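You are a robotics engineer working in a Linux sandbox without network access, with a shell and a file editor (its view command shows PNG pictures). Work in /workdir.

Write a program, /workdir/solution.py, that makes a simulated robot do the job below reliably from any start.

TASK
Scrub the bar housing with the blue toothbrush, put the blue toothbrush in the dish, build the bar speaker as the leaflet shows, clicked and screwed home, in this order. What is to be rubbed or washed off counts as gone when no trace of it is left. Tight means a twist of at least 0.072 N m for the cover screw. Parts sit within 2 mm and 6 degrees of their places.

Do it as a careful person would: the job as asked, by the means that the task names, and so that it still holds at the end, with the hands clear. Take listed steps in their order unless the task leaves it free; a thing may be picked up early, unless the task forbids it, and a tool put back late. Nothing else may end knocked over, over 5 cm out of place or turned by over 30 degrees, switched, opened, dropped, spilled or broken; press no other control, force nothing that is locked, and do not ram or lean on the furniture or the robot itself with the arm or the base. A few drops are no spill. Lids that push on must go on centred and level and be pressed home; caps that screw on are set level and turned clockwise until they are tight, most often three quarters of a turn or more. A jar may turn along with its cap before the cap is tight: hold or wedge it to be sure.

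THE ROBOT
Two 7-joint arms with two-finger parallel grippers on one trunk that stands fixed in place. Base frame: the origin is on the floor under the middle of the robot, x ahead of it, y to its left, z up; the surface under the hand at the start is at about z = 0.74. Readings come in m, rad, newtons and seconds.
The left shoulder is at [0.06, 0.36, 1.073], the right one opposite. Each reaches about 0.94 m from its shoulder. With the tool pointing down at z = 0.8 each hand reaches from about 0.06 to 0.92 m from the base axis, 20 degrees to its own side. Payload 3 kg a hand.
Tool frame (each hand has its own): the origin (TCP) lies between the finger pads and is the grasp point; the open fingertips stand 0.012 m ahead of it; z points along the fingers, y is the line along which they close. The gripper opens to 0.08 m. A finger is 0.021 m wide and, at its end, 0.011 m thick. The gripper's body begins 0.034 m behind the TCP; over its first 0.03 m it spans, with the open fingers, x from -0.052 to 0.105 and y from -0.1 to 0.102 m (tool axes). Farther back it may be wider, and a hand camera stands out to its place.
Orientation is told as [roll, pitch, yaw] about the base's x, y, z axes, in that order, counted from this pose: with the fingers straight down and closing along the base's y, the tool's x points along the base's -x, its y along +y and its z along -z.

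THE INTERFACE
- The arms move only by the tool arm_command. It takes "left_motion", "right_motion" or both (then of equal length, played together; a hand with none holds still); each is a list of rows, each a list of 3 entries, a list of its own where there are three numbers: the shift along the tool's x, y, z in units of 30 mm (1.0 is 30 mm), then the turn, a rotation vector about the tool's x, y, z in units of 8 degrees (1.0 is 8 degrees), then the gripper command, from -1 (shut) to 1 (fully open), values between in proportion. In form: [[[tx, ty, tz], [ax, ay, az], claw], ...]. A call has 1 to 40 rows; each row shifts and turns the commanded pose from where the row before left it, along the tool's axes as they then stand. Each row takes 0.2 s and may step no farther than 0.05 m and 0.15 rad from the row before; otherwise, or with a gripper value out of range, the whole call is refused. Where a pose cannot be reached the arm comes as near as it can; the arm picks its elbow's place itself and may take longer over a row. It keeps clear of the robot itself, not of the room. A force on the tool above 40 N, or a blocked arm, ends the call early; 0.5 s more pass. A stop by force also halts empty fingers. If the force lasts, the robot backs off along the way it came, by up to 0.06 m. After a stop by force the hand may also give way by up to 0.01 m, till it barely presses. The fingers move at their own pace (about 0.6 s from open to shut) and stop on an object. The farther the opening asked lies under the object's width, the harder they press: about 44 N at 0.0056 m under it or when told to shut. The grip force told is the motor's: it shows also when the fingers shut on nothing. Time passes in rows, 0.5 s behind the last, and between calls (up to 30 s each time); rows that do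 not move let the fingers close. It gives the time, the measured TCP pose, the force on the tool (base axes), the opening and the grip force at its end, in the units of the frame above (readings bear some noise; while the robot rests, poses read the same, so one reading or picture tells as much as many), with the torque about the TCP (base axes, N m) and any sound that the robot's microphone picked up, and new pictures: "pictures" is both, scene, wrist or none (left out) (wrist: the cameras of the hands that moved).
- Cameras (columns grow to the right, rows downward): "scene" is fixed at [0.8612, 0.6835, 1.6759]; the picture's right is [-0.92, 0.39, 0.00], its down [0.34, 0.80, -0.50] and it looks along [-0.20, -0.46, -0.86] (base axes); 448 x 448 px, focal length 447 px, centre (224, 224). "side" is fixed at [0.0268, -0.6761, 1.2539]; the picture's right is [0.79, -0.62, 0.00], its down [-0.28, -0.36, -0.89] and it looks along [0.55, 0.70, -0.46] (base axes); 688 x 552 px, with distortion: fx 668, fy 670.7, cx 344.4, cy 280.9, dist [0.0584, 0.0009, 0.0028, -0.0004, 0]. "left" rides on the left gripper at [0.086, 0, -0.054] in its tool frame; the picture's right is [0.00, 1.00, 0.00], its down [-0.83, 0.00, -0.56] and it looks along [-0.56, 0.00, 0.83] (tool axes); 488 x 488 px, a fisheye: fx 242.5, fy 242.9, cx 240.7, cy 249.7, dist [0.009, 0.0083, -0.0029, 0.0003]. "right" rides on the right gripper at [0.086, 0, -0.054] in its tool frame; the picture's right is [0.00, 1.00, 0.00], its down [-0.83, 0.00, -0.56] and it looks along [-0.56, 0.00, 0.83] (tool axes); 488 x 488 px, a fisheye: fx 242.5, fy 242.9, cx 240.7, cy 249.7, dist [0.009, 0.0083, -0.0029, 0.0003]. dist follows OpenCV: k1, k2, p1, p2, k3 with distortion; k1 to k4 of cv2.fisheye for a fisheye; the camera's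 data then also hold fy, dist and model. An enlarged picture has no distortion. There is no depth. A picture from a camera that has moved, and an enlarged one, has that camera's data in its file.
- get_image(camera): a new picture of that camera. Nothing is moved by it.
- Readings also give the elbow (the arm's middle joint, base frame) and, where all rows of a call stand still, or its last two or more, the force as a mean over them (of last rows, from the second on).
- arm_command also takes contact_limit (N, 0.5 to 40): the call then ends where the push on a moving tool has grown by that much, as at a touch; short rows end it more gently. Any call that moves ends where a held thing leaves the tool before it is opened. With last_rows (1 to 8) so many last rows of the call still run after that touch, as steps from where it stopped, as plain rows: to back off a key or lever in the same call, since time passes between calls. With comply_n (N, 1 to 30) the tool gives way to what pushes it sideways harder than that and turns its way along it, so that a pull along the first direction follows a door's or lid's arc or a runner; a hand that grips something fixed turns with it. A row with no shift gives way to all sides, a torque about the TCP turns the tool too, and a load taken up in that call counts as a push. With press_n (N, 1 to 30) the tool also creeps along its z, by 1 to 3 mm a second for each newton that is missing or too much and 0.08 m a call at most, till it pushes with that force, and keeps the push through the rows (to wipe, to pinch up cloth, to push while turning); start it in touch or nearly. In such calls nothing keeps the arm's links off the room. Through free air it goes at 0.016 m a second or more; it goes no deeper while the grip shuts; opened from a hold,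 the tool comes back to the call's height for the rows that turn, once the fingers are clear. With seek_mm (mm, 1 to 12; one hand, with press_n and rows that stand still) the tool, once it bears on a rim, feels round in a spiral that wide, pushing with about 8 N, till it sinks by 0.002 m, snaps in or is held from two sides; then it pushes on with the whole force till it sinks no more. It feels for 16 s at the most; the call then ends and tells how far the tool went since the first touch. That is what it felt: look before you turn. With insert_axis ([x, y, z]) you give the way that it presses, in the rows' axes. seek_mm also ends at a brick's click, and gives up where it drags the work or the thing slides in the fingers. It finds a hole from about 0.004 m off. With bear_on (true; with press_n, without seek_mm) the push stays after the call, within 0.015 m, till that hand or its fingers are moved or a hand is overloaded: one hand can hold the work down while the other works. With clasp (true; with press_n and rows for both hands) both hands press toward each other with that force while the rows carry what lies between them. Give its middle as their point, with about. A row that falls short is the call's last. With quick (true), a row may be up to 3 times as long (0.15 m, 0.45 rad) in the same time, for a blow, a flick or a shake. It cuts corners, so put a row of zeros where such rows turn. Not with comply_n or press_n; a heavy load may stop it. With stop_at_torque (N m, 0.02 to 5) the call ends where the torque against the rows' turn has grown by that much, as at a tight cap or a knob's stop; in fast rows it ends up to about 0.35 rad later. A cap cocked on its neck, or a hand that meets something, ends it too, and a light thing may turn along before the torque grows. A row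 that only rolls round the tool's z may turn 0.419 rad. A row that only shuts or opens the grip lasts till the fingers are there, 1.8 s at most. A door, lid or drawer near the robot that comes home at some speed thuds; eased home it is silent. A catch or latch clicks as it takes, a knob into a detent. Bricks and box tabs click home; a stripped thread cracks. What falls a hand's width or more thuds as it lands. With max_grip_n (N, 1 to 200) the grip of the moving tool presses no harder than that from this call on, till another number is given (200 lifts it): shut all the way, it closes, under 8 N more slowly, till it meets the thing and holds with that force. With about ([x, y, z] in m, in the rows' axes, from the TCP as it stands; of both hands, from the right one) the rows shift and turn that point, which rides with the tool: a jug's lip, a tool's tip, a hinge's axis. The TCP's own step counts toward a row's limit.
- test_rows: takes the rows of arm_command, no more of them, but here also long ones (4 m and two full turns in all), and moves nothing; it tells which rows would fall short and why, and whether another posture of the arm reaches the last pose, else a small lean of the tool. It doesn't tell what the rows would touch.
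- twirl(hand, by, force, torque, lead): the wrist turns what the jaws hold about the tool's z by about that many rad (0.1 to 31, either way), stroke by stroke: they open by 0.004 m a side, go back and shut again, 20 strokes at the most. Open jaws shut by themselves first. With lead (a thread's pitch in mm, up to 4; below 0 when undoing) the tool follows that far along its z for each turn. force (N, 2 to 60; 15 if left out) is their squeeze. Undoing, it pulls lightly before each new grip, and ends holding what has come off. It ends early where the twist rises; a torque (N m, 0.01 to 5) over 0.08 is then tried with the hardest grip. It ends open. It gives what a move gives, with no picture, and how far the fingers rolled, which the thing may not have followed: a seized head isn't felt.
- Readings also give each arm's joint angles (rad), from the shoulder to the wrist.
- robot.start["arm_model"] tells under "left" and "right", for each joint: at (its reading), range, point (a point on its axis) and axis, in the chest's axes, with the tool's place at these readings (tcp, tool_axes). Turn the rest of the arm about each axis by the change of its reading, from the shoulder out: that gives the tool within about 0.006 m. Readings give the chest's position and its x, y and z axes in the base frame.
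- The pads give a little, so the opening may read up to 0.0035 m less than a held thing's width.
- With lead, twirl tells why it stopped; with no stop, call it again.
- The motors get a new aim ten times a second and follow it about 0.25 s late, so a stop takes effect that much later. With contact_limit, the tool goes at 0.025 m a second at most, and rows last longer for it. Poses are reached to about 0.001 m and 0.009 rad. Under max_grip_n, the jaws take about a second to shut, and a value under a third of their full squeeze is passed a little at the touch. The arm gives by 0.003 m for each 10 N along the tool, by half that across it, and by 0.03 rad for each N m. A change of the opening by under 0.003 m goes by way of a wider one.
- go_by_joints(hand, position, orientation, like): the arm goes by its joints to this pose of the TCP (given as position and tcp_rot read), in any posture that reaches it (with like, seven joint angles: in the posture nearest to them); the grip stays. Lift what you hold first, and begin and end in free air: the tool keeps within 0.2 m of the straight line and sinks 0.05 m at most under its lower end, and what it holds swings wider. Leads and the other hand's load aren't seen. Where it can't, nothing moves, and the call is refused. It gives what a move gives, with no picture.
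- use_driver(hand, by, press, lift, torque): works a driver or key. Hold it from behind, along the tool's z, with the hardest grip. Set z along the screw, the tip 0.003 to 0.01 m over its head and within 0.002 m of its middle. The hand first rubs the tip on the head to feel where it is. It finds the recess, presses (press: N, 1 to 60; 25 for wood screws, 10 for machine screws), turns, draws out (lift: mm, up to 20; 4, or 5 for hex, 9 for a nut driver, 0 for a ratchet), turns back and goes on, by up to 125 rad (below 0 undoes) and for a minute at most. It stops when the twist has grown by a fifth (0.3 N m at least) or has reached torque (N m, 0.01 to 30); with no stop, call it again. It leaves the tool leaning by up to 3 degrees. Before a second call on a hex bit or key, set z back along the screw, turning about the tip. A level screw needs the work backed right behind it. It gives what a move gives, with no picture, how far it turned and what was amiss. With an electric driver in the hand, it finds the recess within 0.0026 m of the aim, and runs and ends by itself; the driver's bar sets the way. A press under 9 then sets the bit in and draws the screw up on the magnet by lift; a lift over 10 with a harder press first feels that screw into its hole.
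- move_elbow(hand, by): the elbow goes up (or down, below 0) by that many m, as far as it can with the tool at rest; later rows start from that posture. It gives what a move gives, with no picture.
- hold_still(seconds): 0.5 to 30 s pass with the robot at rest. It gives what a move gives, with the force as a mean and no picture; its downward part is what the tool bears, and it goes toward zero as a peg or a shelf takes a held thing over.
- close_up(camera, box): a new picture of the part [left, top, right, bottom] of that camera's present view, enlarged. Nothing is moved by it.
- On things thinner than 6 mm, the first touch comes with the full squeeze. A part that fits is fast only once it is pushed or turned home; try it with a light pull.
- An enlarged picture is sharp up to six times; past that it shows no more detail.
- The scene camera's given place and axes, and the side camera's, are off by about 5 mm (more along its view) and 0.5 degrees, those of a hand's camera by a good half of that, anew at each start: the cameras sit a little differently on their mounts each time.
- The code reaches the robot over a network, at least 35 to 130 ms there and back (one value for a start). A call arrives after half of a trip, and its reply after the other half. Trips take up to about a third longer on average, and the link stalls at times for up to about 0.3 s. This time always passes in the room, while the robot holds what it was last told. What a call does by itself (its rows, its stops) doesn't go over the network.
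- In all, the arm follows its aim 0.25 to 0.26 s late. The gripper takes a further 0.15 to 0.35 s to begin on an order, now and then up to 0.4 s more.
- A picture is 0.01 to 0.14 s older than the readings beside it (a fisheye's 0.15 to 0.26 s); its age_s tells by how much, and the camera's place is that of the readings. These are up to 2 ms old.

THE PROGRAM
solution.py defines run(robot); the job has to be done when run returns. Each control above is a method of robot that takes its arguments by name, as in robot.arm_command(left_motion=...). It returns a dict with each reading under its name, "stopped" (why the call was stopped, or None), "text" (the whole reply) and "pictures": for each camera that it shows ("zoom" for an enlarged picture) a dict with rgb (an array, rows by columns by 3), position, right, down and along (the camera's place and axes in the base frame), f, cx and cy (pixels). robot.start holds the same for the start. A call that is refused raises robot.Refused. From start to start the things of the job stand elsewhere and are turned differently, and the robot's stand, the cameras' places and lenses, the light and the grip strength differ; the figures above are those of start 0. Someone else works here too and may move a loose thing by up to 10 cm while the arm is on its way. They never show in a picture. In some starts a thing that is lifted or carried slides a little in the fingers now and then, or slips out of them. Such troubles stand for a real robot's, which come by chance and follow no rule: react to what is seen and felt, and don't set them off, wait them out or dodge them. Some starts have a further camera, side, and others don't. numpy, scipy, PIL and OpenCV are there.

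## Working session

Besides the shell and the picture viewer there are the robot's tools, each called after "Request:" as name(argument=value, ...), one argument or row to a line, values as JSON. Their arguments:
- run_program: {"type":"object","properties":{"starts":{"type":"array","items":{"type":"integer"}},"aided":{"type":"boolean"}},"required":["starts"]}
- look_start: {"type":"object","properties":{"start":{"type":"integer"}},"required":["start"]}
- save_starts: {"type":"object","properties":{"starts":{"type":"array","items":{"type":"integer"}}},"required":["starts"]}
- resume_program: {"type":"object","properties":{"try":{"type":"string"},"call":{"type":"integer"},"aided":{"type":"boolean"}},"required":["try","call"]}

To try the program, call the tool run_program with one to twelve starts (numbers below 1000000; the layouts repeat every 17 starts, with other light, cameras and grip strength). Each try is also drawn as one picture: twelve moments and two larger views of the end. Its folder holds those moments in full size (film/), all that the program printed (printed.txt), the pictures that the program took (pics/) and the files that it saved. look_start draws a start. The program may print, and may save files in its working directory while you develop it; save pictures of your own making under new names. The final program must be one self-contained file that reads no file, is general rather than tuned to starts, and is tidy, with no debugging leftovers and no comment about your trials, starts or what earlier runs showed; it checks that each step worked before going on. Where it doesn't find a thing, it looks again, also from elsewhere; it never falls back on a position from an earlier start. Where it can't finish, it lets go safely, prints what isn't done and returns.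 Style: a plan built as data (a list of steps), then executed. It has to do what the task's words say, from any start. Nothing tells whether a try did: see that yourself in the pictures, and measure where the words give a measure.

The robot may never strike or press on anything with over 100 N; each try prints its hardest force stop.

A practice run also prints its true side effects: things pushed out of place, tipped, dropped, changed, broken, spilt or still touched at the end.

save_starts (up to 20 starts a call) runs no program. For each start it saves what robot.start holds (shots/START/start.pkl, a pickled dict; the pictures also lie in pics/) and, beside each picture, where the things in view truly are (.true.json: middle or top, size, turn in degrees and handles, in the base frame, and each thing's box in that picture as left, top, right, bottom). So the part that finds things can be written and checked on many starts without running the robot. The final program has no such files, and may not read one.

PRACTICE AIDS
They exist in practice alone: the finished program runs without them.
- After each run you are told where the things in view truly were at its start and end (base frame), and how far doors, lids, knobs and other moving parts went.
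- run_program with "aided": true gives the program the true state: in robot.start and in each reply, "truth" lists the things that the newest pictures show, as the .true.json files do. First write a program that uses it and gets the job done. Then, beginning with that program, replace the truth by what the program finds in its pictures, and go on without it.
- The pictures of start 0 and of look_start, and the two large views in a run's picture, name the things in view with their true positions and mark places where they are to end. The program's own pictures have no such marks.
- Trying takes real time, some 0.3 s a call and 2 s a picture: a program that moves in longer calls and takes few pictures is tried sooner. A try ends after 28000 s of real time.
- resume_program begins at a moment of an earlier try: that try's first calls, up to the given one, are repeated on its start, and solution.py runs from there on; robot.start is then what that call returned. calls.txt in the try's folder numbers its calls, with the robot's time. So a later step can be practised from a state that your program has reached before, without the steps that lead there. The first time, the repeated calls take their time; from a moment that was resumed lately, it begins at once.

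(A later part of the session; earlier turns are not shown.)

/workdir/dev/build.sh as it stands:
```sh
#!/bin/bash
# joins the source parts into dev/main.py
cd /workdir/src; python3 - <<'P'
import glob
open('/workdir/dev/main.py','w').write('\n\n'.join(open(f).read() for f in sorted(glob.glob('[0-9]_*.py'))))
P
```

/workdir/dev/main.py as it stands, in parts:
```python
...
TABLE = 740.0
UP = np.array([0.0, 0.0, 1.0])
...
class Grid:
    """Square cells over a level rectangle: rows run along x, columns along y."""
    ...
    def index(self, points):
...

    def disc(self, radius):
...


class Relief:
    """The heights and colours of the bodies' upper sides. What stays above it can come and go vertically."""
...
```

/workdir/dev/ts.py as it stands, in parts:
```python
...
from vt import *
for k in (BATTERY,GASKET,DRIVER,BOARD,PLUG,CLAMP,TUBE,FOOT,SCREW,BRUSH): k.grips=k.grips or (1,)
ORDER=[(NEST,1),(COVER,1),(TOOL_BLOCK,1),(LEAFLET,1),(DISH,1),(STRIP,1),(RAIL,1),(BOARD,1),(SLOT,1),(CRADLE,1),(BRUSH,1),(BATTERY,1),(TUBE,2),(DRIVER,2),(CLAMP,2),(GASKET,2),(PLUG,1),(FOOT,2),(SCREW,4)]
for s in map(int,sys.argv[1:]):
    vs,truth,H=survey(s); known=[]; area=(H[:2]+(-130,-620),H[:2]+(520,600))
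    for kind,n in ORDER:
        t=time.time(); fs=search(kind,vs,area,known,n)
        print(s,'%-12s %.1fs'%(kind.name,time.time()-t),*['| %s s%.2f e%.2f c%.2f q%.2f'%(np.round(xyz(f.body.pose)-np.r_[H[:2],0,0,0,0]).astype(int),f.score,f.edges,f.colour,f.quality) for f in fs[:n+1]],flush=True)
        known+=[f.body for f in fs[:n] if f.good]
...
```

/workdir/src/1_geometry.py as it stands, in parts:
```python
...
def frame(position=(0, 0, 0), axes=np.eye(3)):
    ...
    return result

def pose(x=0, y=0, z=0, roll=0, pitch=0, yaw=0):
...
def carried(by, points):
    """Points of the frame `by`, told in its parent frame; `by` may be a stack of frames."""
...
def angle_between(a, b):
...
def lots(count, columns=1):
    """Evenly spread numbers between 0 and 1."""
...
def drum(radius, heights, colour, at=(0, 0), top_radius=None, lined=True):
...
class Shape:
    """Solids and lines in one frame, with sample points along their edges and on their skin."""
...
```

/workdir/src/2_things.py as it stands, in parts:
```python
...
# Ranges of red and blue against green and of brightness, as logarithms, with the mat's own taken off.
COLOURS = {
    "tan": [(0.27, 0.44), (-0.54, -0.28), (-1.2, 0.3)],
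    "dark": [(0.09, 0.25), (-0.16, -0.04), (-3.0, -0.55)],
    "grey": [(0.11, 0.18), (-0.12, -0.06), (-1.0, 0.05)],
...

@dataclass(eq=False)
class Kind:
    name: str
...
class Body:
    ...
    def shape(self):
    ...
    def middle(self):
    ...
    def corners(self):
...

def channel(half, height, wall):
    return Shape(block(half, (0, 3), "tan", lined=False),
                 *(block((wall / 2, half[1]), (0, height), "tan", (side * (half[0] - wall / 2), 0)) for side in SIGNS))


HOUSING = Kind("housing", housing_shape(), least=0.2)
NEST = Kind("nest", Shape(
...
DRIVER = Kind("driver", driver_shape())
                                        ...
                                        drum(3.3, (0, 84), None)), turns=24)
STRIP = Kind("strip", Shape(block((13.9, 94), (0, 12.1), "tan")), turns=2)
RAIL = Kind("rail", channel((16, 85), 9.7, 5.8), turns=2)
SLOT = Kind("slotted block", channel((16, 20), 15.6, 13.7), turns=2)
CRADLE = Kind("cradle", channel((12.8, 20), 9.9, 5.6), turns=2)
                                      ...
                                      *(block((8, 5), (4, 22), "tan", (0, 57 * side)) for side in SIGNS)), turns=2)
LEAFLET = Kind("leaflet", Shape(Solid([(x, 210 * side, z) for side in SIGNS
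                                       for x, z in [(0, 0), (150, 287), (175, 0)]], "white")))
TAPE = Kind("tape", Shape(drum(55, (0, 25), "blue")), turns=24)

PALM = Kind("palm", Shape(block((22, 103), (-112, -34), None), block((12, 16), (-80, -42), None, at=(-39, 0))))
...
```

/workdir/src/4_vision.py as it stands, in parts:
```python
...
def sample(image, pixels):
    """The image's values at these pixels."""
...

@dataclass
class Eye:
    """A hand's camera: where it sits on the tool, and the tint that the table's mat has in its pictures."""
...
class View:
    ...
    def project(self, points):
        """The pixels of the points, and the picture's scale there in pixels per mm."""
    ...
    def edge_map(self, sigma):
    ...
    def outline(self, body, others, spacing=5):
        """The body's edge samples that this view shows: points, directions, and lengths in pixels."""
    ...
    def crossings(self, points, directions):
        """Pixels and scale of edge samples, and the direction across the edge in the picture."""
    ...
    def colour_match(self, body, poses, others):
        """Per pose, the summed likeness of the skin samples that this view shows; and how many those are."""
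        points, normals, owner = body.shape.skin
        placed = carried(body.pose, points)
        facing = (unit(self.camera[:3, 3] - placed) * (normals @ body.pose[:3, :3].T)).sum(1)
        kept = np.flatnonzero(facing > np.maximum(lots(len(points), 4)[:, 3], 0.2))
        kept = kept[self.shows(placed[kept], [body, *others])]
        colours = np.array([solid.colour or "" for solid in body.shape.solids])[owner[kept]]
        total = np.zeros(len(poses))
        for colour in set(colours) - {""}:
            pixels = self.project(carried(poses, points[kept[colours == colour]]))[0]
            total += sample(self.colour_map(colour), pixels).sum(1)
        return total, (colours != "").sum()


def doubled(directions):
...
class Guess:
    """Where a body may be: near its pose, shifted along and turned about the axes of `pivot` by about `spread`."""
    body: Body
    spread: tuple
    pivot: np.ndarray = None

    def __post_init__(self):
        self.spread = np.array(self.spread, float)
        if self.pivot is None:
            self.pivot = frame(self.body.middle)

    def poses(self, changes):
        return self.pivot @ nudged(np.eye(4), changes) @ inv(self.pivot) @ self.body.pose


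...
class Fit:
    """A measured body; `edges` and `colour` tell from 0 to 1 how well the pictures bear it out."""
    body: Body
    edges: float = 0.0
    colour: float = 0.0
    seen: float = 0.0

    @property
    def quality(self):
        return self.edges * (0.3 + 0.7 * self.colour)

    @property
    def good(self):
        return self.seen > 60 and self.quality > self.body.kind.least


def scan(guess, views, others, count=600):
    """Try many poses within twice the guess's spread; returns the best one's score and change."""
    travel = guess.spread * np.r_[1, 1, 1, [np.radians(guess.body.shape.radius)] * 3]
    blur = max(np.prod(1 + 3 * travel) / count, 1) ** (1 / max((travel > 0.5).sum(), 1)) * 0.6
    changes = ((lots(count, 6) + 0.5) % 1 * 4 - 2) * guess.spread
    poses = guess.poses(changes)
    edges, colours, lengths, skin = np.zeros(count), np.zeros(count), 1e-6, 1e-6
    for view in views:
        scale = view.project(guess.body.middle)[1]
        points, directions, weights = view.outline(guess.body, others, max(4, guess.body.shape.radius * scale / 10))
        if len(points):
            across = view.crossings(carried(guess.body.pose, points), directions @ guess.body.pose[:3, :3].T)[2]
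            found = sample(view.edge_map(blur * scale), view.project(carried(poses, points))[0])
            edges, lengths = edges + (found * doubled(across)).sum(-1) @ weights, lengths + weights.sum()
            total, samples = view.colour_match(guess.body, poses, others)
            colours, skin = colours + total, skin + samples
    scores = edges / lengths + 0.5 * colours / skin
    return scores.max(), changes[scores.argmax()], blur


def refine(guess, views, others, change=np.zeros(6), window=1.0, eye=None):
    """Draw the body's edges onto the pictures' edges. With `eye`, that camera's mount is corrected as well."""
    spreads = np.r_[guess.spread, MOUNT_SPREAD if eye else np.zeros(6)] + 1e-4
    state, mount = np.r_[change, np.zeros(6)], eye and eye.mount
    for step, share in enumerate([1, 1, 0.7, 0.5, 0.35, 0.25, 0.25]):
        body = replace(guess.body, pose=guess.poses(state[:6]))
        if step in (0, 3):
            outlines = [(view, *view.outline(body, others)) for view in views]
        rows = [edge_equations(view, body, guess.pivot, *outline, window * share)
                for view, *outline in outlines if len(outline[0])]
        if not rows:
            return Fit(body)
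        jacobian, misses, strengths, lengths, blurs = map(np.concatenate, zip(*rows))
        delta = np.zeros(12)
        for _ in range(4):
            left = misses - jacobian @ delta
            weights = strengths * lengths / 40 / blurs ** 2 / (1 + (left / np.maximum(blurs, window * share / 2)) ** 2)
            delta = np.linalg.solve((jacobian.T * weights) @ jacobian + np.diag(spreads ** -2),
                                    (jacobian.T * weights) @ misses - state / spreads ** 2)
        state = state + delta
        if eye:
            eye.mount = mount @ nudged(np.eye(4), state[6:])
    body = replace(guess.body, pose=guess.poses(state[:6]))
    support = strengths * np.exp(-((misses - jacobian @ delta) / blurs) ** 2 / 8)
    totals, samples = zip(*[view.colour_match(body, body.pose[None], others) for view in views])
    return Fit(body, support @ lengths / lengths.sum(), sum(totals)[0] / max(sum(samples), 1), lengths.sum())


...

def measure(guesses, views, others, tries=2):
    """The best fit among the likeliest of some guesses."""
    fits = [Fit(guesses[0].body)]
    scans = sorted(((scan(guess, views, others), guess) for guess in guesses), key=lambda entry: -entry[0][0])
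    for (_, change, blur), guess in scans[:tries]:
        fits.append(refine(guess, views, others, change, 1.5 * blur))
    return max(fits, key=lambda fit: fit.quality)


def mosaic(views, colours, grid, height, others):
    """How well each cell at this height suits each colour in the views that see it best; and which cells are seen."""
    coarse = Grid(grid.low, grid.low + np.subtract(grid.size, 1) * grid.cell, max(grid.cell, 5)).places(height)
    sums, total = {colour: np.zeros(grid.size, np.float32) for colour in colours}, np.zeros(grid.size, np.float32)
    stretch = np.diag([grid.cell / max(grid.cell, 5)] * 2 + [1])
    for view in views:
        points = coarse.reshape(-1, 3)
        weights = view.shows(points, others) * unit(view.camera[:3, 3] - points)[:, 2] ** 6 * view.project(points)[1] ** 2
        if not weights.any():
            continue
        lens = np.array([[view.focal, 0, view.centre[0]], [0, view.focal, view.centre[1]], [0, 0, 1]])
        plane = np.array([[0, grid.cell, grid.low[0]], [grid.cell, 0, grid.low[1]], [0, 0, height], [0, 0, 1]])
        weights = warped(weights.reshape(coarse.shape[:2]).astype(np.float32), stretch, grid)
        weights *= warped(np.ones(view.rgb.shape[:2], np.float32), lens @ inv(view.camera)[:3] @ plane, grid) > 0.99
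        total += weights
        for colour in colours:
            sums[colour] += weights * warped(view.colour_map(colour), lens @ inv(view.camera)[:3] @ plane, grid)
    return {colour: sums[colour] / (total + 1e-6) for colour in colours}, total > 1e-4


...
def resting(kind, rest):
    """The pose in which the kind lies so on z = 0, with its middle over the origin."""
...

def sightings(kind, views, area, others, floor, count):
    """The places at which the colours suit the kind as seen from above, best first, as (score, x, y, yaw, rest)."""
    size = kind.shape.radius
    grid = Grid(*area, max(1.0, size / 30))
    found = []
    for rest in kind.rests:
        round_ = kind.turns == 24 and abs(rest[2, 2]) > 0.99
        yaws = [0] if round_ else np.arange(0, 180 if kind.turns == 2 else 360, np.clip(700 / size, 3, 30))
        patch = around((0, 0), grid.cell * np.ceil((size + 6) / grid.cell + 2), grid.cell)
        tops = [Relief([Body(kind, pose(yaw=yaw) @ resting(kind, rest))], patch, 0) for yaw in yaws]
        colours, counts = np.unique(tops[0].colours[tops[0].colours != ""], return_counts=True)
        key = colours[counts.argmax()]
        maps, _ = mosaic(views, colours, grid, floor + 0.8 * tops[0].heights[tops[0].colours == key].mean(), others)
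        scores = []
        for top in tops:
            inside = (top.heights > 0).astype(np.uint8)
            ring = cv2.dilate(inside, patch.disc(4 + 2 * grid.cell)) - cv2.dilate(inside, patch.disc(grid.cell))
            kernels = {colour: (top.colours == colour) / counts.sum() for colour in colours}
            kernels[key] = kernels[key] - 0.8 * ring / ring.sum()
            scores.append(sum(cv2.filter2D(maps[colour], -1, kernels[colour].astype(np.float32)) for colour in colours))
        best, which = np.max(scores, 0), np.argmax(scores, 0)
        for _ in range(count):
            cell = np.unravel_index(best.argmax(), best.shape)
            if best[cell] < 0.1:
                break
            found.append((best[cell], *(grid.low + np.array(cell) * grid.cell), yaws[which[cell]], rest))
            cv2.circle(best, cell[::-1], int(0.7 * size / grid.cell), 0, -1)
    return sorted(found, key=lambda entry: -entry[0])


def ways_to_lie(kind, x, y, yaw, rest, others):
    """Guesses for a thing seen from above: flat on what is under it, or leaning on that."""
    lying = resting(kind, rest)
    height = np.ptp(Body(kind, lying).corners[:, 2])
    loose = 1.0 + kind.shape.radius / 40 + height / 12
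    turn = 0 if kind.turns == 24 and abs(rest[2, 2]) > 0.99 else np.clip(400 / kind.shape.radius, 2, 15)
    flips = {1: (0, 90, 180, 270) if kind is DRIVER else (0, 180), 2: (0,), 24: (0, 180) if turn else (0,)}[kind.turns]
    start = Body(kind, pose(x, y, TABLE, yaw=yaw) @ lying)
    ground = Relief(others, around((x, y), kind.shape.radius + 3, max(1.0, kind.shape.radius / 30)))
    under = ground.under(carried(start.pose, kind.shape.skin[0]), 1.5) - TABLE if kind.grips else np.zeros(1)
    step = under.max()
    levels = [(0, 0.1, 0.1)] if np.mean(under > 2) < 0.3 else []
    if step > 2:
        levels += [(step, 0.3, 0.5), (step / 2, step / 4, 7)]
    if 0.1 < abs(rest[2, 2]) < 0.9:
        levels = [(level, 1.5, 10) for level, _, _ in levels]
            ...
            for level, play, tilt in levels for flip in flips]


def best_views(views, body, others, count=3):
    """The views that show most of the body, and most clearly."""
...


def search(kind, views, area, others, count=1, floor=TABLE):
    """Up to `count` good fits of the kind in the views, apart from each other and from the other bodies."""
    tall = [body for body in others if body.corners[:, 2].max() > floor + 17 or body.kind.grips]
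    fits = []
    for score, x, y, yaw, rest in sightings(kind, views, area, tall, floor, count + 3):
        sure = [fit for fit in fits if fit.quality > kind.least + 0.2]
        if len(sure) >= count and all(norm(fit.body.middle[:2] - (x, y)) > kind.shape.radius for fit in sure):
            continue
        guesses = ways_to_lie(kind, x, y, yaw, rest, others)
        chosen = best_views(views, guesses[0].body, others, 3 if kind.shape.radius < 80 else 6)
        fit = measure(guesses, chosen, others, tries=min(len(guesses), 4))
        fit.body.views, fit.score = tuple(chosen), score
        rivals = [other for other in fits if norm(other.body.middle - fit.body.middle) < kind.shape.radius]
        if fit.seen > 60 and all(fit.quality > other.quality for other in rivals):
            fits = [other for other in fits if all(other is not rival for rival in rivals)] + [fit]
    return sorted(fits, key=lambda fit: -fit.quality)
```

```bash
cd /workdir; python3 - <<'E'
s=open('src/2_things.py').read()
a=s.index('STRIP = Kind'); b=s.index('LEAFLET = Kind'); s=s[:a]+s[b:]
a=s.index('def channel('); b=s.index('HOUSING = Kind'); s=s[:a]+s[b:]
s=s.replace('TAPE = Kind("tape", Shape(drum(55, (0, 25), "blue")), turns=24)\n','')
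s=s.replace('COLOURS = {\n','COLOURS = {\n    "mat": [(-0.04, 0.05), (-0.04, 0.04), (-1.3, 0.5)],\n')
open('src/2_things.py','w').write(s)
s=open('src/4_vision.py').read()
a=s.index('def scan('); b=s.index('def refine(')
s=s[:a]+'''def scan(guess, views, others, centre=np.zeros(6), share=2.0, count=500):
    """Try many changes within that share of the guess's spread; returns the best score and change, and their step."""
    travel = share * guess.spread * np.r_[1, 1, 1, [np.radians(guess.body.shape.radius)] * 3]
    step = 0.6 * max(np.prod(1 + 1.5 * travel) / count, 1) ** (1 / max((travel > 1).sum(), 1))
    changes = centre + ((lots(count, 6) + 0.5) % 1 * 2 - 1) * share * guess.spread
    poses = guess.poses(changes)
    body = replace(guess.body, pose=poses[0])
    edges, colours, lengths, skin = np.zeros(count), np.zeros(count), 1e-6, 1e-6
    for view in views:
        scale = min(view.project(body.middle)[1], 15)
        points, directions, weights = view.outline(body, others, np.clip(body.shape.radius * scale / 10, 4, 20))
        if len(points):
            across = view.crossings(carried(body.pose, points), directions @ body.pose[:3, :3].T)[2]
            found = sample(view.edge_map(step * scale), view.project(carried(poses, points))[0])
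            edges, lengths = edges + (found * doubled(across)).sum(-1) @ weights, lengths + weights.sum()
            total, samples = view.colour_match(body, poses, others)
            colours, skin = colours + total, skin + samples
    scores = edges / lengths + 0.5 * colours / skin
    return scores.max(), changes[scores.argmax()], step


'''+s[b:]
a=s.index('def measure('); b=s.index('def mosaic(')
s=s[:a]+'''def measure(guesses, views, others, tries=3):
    """The best fit among the likeliest of some guesses, each narrowed down from coarse to fine."""
    fits = [Fit(guesses[0].body)]
    scans = sorted(((scan(guess, views, others), guess) for guess in guesses), key=lambda entry: -entry[0][0])
    for (_, change, step), guess in scans[:tries]:
        for share in (1, 0.5, 0.25, 0.12):
            if step > 1.2:
                _, change, step = scan(guess, views, others, change, share)
        fits.append(replace(refine(guess, views, others, change, 1.5 * step), odds=guess.odds))
    return max(fits, key=lambda fit: fit.quality)


'''+s[b:]
s=s.replace('''    pivot: np.ndarray = None

''','''    pivot: np.ndarray = None
    odds: float = 1.0  # below 1 for an unusual way to lie

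''')
s=s.replace('''    seen: float = 0.0
''','''    seen: float = 0.0
    odds: float = 1.0
''').replace("return self.edges * (0.3 + 0.7 * self.colour)","return self.edges * (0.3 + 0.7 * self.colour) * self.odds")
s=s.replace("kept = np.flatnonzero(facing > np.maximum(lots(len(points), 4)[:, 3], 0.2))","kept = np.flatnonzero(facing > np.maximum(2 * lots(len(points), 4)[:, 3], 0.2))")
s=s.replace('''    found = []
    for rest in kind.rests:
        round_ = kind.turns == 24 and abs(rest[2, 2]) > 0.99
        yaws = [0] if round_ else''','''    taken = cv2.dilate(Relief(others, grid).heights, grid.disc(2.5)) > floor + 3
    tall = [body for body in others if body.corners[:, 2].max() > floor + 10]
    found = []
    for rest in kind.rests:
        yaws = [0] if spins(kind, rest) else''')
s=s.replace("""        maps, _ = mosaic(views, colours, grid, floor + 0.8 * tops[0].heights[tops[0].colours == key].mean(), others)
""","""        maps, _ = mosaic(views, colours, grid, floor + 0.8 * tops[0].heights[tops[0].colours == key].mean(), tall)
        maps = {colour: np.where(taken, 0, maps[colour]) for colour in colours}
""")
s=s.replace('''def sightings(''','''def spins(kind, rest):
    """Whether the kind, lying so, is the same at any yaw."""
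    return kind.turns == 24 and abs(rest[2, 2]) > 0.99


def sightings(''')
a=s.index('def ways_to_lie('); b=s.index('def best_views(')
s=s[:a]+'''def ways_to_lie(body, floor, loose, turn):
    """Guesses for a body whose place from above is about known: flat on the floor, or raised and leaning."""
    kind, guesses = body.kind, []
    rest = min(kind.rests, key=lambda rest: angle_between(rest[2, :3], body.pose[2, :3]))
    odds = 1.0 if rest is kind.rests[0] else 0.85
    turn = 0 if spins(kind, rest) else turn
    for level, play, tilt, chance in [(0, 0.1, 0.1, 1), (6, 3.5, 1, 0.95), (3, 2.5, 9, 0.9)][:3 if kind.grips else 1]:
        start = levelled(body.pose, rest[2, :3]) if tilt < 5 else body.pose
        start = frame(np.r_[body.middle[:2] - Body(kind, start).middle[:2],
                            floor + level - Body(kind, start).corners[:, 2].min()]) @ start
        guesses.append(Guess(Body(kind, start), (loose, loose, play, tilt, tilt, turn), odds=odds * chance))
    return guesses


def levelled(start, axis):
    """The pose turned by the least that brings this axis of its own upright."""
    turn = Rotation.align_vectors([UP], [start[:3, :3] @ axis])[0]
    return frame(start[:3, 3], turn.as_matrix() @ start[:3, :3])


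'''+s[b:]
a=s.index('def search(')
s=s[:a]+'''def search(kind, views, area, others, count=1, floor=TABLE):
    """The fits of the kind in the views, best first; the search ends once `count` of them are beyond doubt."""
    fits = []
    size = kind.shape.radius
    for score, x, y, yaw, rest in sightings(kind, views, area, others, floor, count + 3):
        sure = [fit for fit in fits if fit.quality > kind.least + 0.15]
        if len(sure) >= count and all(norm(fit.body.middle[:2] - (x, y)) > size for fit in sure):
            continue
        flips = [0] if kind.turns == 2 or spins(kind, rest) else range(0, 360, 90 if kind is DRIVER else 180)
        starts = [Body(kind, pose(x, y, floor, yaw=yaw + flip) @ resting(kind, rest)) for flip in flips]
        loose = 1 + size / 40 + np.ptp(starts[0].corners[:, 2]) / 12
        guesses = [guess for start in starts for guess in ways_to_lie(start, floor, loose, np.clip(400 / size, 3, 12))]
        chosen = best_views(views, starts[0], others, 3 if size < 80 else 6)
        fit = measure(guesses, chosen, others, tries=4)
        fit.body.views, fit.odds = tuple(chosen), fit.odds * min(1, 0.5 + 0.7 * score)
        rivals = [other for other in fits if norm(other.body.middle - fit.body.middle) < size]
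        if fit.seen > 60 and all(fit.quality > other.quality for other in rivals):
            fits = [other for other in fits if other not in rivals] + [fit]
    return sorted(fits, key=lambda fit: -fit.quality)


def mat_area(views, area):
    """The corners of the level rectangle that the mat covers within the area."""
    grid = Grid(*area, 3)
    mat = cv2.morphologyEx((mosaic(views, ["mat"], grid, TABLE, [])[0]["mat"] > 0.8).astype(np.uint8),
                           cv2.MORPH_OPEN, grid.disc(9))
    cells = [np.flatnonzero(mat.sum(axis) > 0.2 * mat.sum(axis).max())[[0, -1]] for axis in (1, 0)]
    return grid.low + np.transpose(cells) * grid.cell + [[-8], [8]]
'''
s=s.replace("@dataclass\nclass Fit:","@dataclass(eq=False)\nclass Fit:")
open('src/4_vision.py','w').write(s)
s=open('dev/ts.py').read()
s=s.replace("(STRIP,1),(RAIL,1),","").replace("(SLOT,1),(CRADLE,1),","").replace("    for kind,n in ORDER:","    area=mat_area(vs,area); print(s,'mat',(area-H[:2]).ravel())\n    for kind,n in ORDER:")
s=s.replace("s%.2f e%.2f c%.2f q%.2f","e%.2f c%.2f q%.2f").replace("f.score,","")
s+="    pickle.dump([(b.kind.name,b.pose) for b in known],open(f'/tmp/known{s}.pkl','wb'))\n"
open('dev/ts.py','w').write(s)
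E
dev/build.sh; export OMP_NUM_THREADS=1 OPENBLAS_NUM_THREADS=1; (python3 dev/ts.py 0 > /tmp/o0 2>&1 & python3 dev/ts.py 13 > /tmp/o1 2>&1; wait); cat /tmp/o0 /tmp/o1
```

```text
0 mat [-123. -628.  466.  552.]
0 nest         3.2s | [-1  0  0  0  0  0] e0.67 c0.85 q0.60
0 cover        2.4s | [142  36   0   0   0   0] e0.65 c0.94 q0.63
0 tool block   1.3s | [ 205 -335    0    0    0    0] e0.64 c0.84 q0.57
0 leaflet      1.9s | [ 91 551   0   0   0  90] e0.78 c1.00 q0.61 | [229  -9   0   0   0   0] e0.38 c0.59 q0.23
0 dish         0.9s | [257 -87   0   0   0   0] e0.65 c0.84 q0.58
0 main board   8.3s | [ -69 -319   10    9    2 -104] e0.66 c0.53 q0.31 | [ 372 -124    4   21  -12  107] e0.23 c0.26 q0.06
0 toothbrush   3.3s | [247 162   0   0   0   0] e0.65 c0.91 q0.61
0 battery      2.4s | [  41 -312    4  -14   -1   72] e0.67 c0.81 q0.52
0 bass tube    1.6s | [266 316  -1   0   0   0] e0.70 c0.93 q0.61 | [111 442   0   0   0   0] e0.66 c0.68 q0.50
0 driver       10.8s | [149 339  -2   1   0 120] e0.62 c0.86 q0.47 | [204 502   2   4  -3 141] e0.55 c0.78 q0.40 | [417 -24  -1   0   0 -87] e0.21 c0.73 q0.13
0 clamp        1.8s | [ 398 -212    3    0    3   93] e0.66 c0.99 q0.59 | [-93  81   0   0   0  -4] e0.64 c0.80 q0.55 | [393 558   4   1 -16  90] e0.50 c1.00 q0.45
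0 gasket       1.1s | [-34 394   6   0   0   0] e0.72 c0.91 q0.63 | [-37 299   9   0   0   0] e0.64 c0.85 q0.51
0 blue plug    2.7s | [  97 -230    0    0    0  138] e0.57 c0.73 q0.46
0 rubber foot  6.5s | [ -36 -444    0    0    0    0] e0.64 c0.91 q0.60 | [  10 -431    0    0    0    0] e0.60 c0.91 q0.57
0 screw        3.7s | [  13 -479    0    0    0    0] e0.60 c0.92 q0.57 | [  -8 -279    0    0    0    0] e0.52 c0.94 q0.50 | [ 156 -199    0    0    0    0] e0.51 c0.95 q0.49 | [   3 -385    4    5    6    0] e0.55 c0.89 q0.46
13 mat [-123. -628.  457.  558.]
13 nest         3.1s | [0 2 0 0 0 0] e0.57 c0.86 q0.49
13 cover        2.3s | [123  55   0   0   0 179] e0.60 c0.96 q0.59
13 tool block   1.4s | [ 202 -332    0    0    0    0] e0.56 c0.80 q0.48
13 leaflet      2.4s | [-117  584    0    0    0 -179] e0.62 c1.00 q0.45 | [146 550   0   0   0  89] e0.30 c1.00 q0.23
13 dish         0.9s | [257 -82   0   0   0  -2] e0.50 c0.85 q0.45 | [382 -61   0   0   0 176] e0.64 c0.56 q0.40
13 main board   8.2s | [ -65 -280    4    5   11 -156] e0.64 c0.55 q0.31 | [390  61  13   0   0 -91] e0.25 c0.17 q0.06
13 toothbrush   3.3s | [247 161   7   0   0   0] e0.70 c0.94 q0.63
13 battery      1.8s | [ 186 -516    3   -7    0   67] e0.68 c0.95 q0.59
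13 bass tube    1.4s | [300 428   0   0   0   0] e0.76 c0.93 q0.69 | [235 351   3   0   0   0] e0.74 c0.86 q0.60
13 driver       10.9s | [147 454   1   0   0   5] e0.67 c0.85 q0.54 | [ 78 331   1   2  -1 -83] e0.61 c0.79 q0.45 | [ 437    7    6  -10    0 -114] e0.35 c0.52 q0.16
13 clamp        1.9s | [345 280   2   0   0 129] e0.71 c0.95 q0.65 | [170 347   3  -1 -11   3] e0.69 c0.97 q0.61 | [393 562   3   0 -16  91] e0.50 c0.99 q0.45
13 gasket       1.6s | [-33 400   8   0   1   0] e0.74 c0.90 q0.66 | [-36 300  14  -1   0   0] e0.56 c0.81 q0.39 | [ 406 -142   -1    9   16    1] e0.36 c0.90 q0.21
13 blue plug    2.6s | [ -29 -471    0    0    0   55] e0.62 c0.75 q0.50
13 rubber foot  7.8s | [  83 -524    0    0    0    0] e0.63 c0.89 q0.58 | [ 242 -606   16   90    0 -179] e0.53 c0.80 q0.37 | [ 120 -237    0    0    0    0] e0.40 c0.82 q0.35
13 screw        4.5s | [ 154 -243    0    0    0    0] e0.50 c0.99 q0.50 | [ 321 -608    0    0    0    0] e0.39 c0.91 q0.37 | [  85 -187    0    0    0    0] e0.46 c0.70 q0.37 | [ 298 -604    3   79    0   87] e0.35 c0.97 q0.29 | [ -25 -349    0    0    0    0] e0.34 c0.79 q0.29
```

```bash
cd /workdir; ls; ls src dev; wc -l src/*; cat dev/build.sh
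```

```text
dev
pics
runs
shots
solution.py
src
start0
dev:
__pycache__
ba0.py
ba1.py
ba2.py
build.sh
lib0.py
main.py
meas.py
mont.py
mosaic.py
sh.py
ts.py
viz.py
vt.py

src:
1_geometry.py
2_things.py
3_relief.py
4_vision.py
  179 src/1_geometry.py
  184 src/2_things.py
   53 src/3_relief.py
  370 src/4_vision.py
  786 total
#!/bin/bash
# joins the source parts into dev/main.py
cd /workdir/src; python3 - <<'P'
import glob
open('/workdir/dev/main.py','w').write('\n\n'.join(open(f).read() for f in sorted(glob.glob('[0-9]_*.py'))))
P
```

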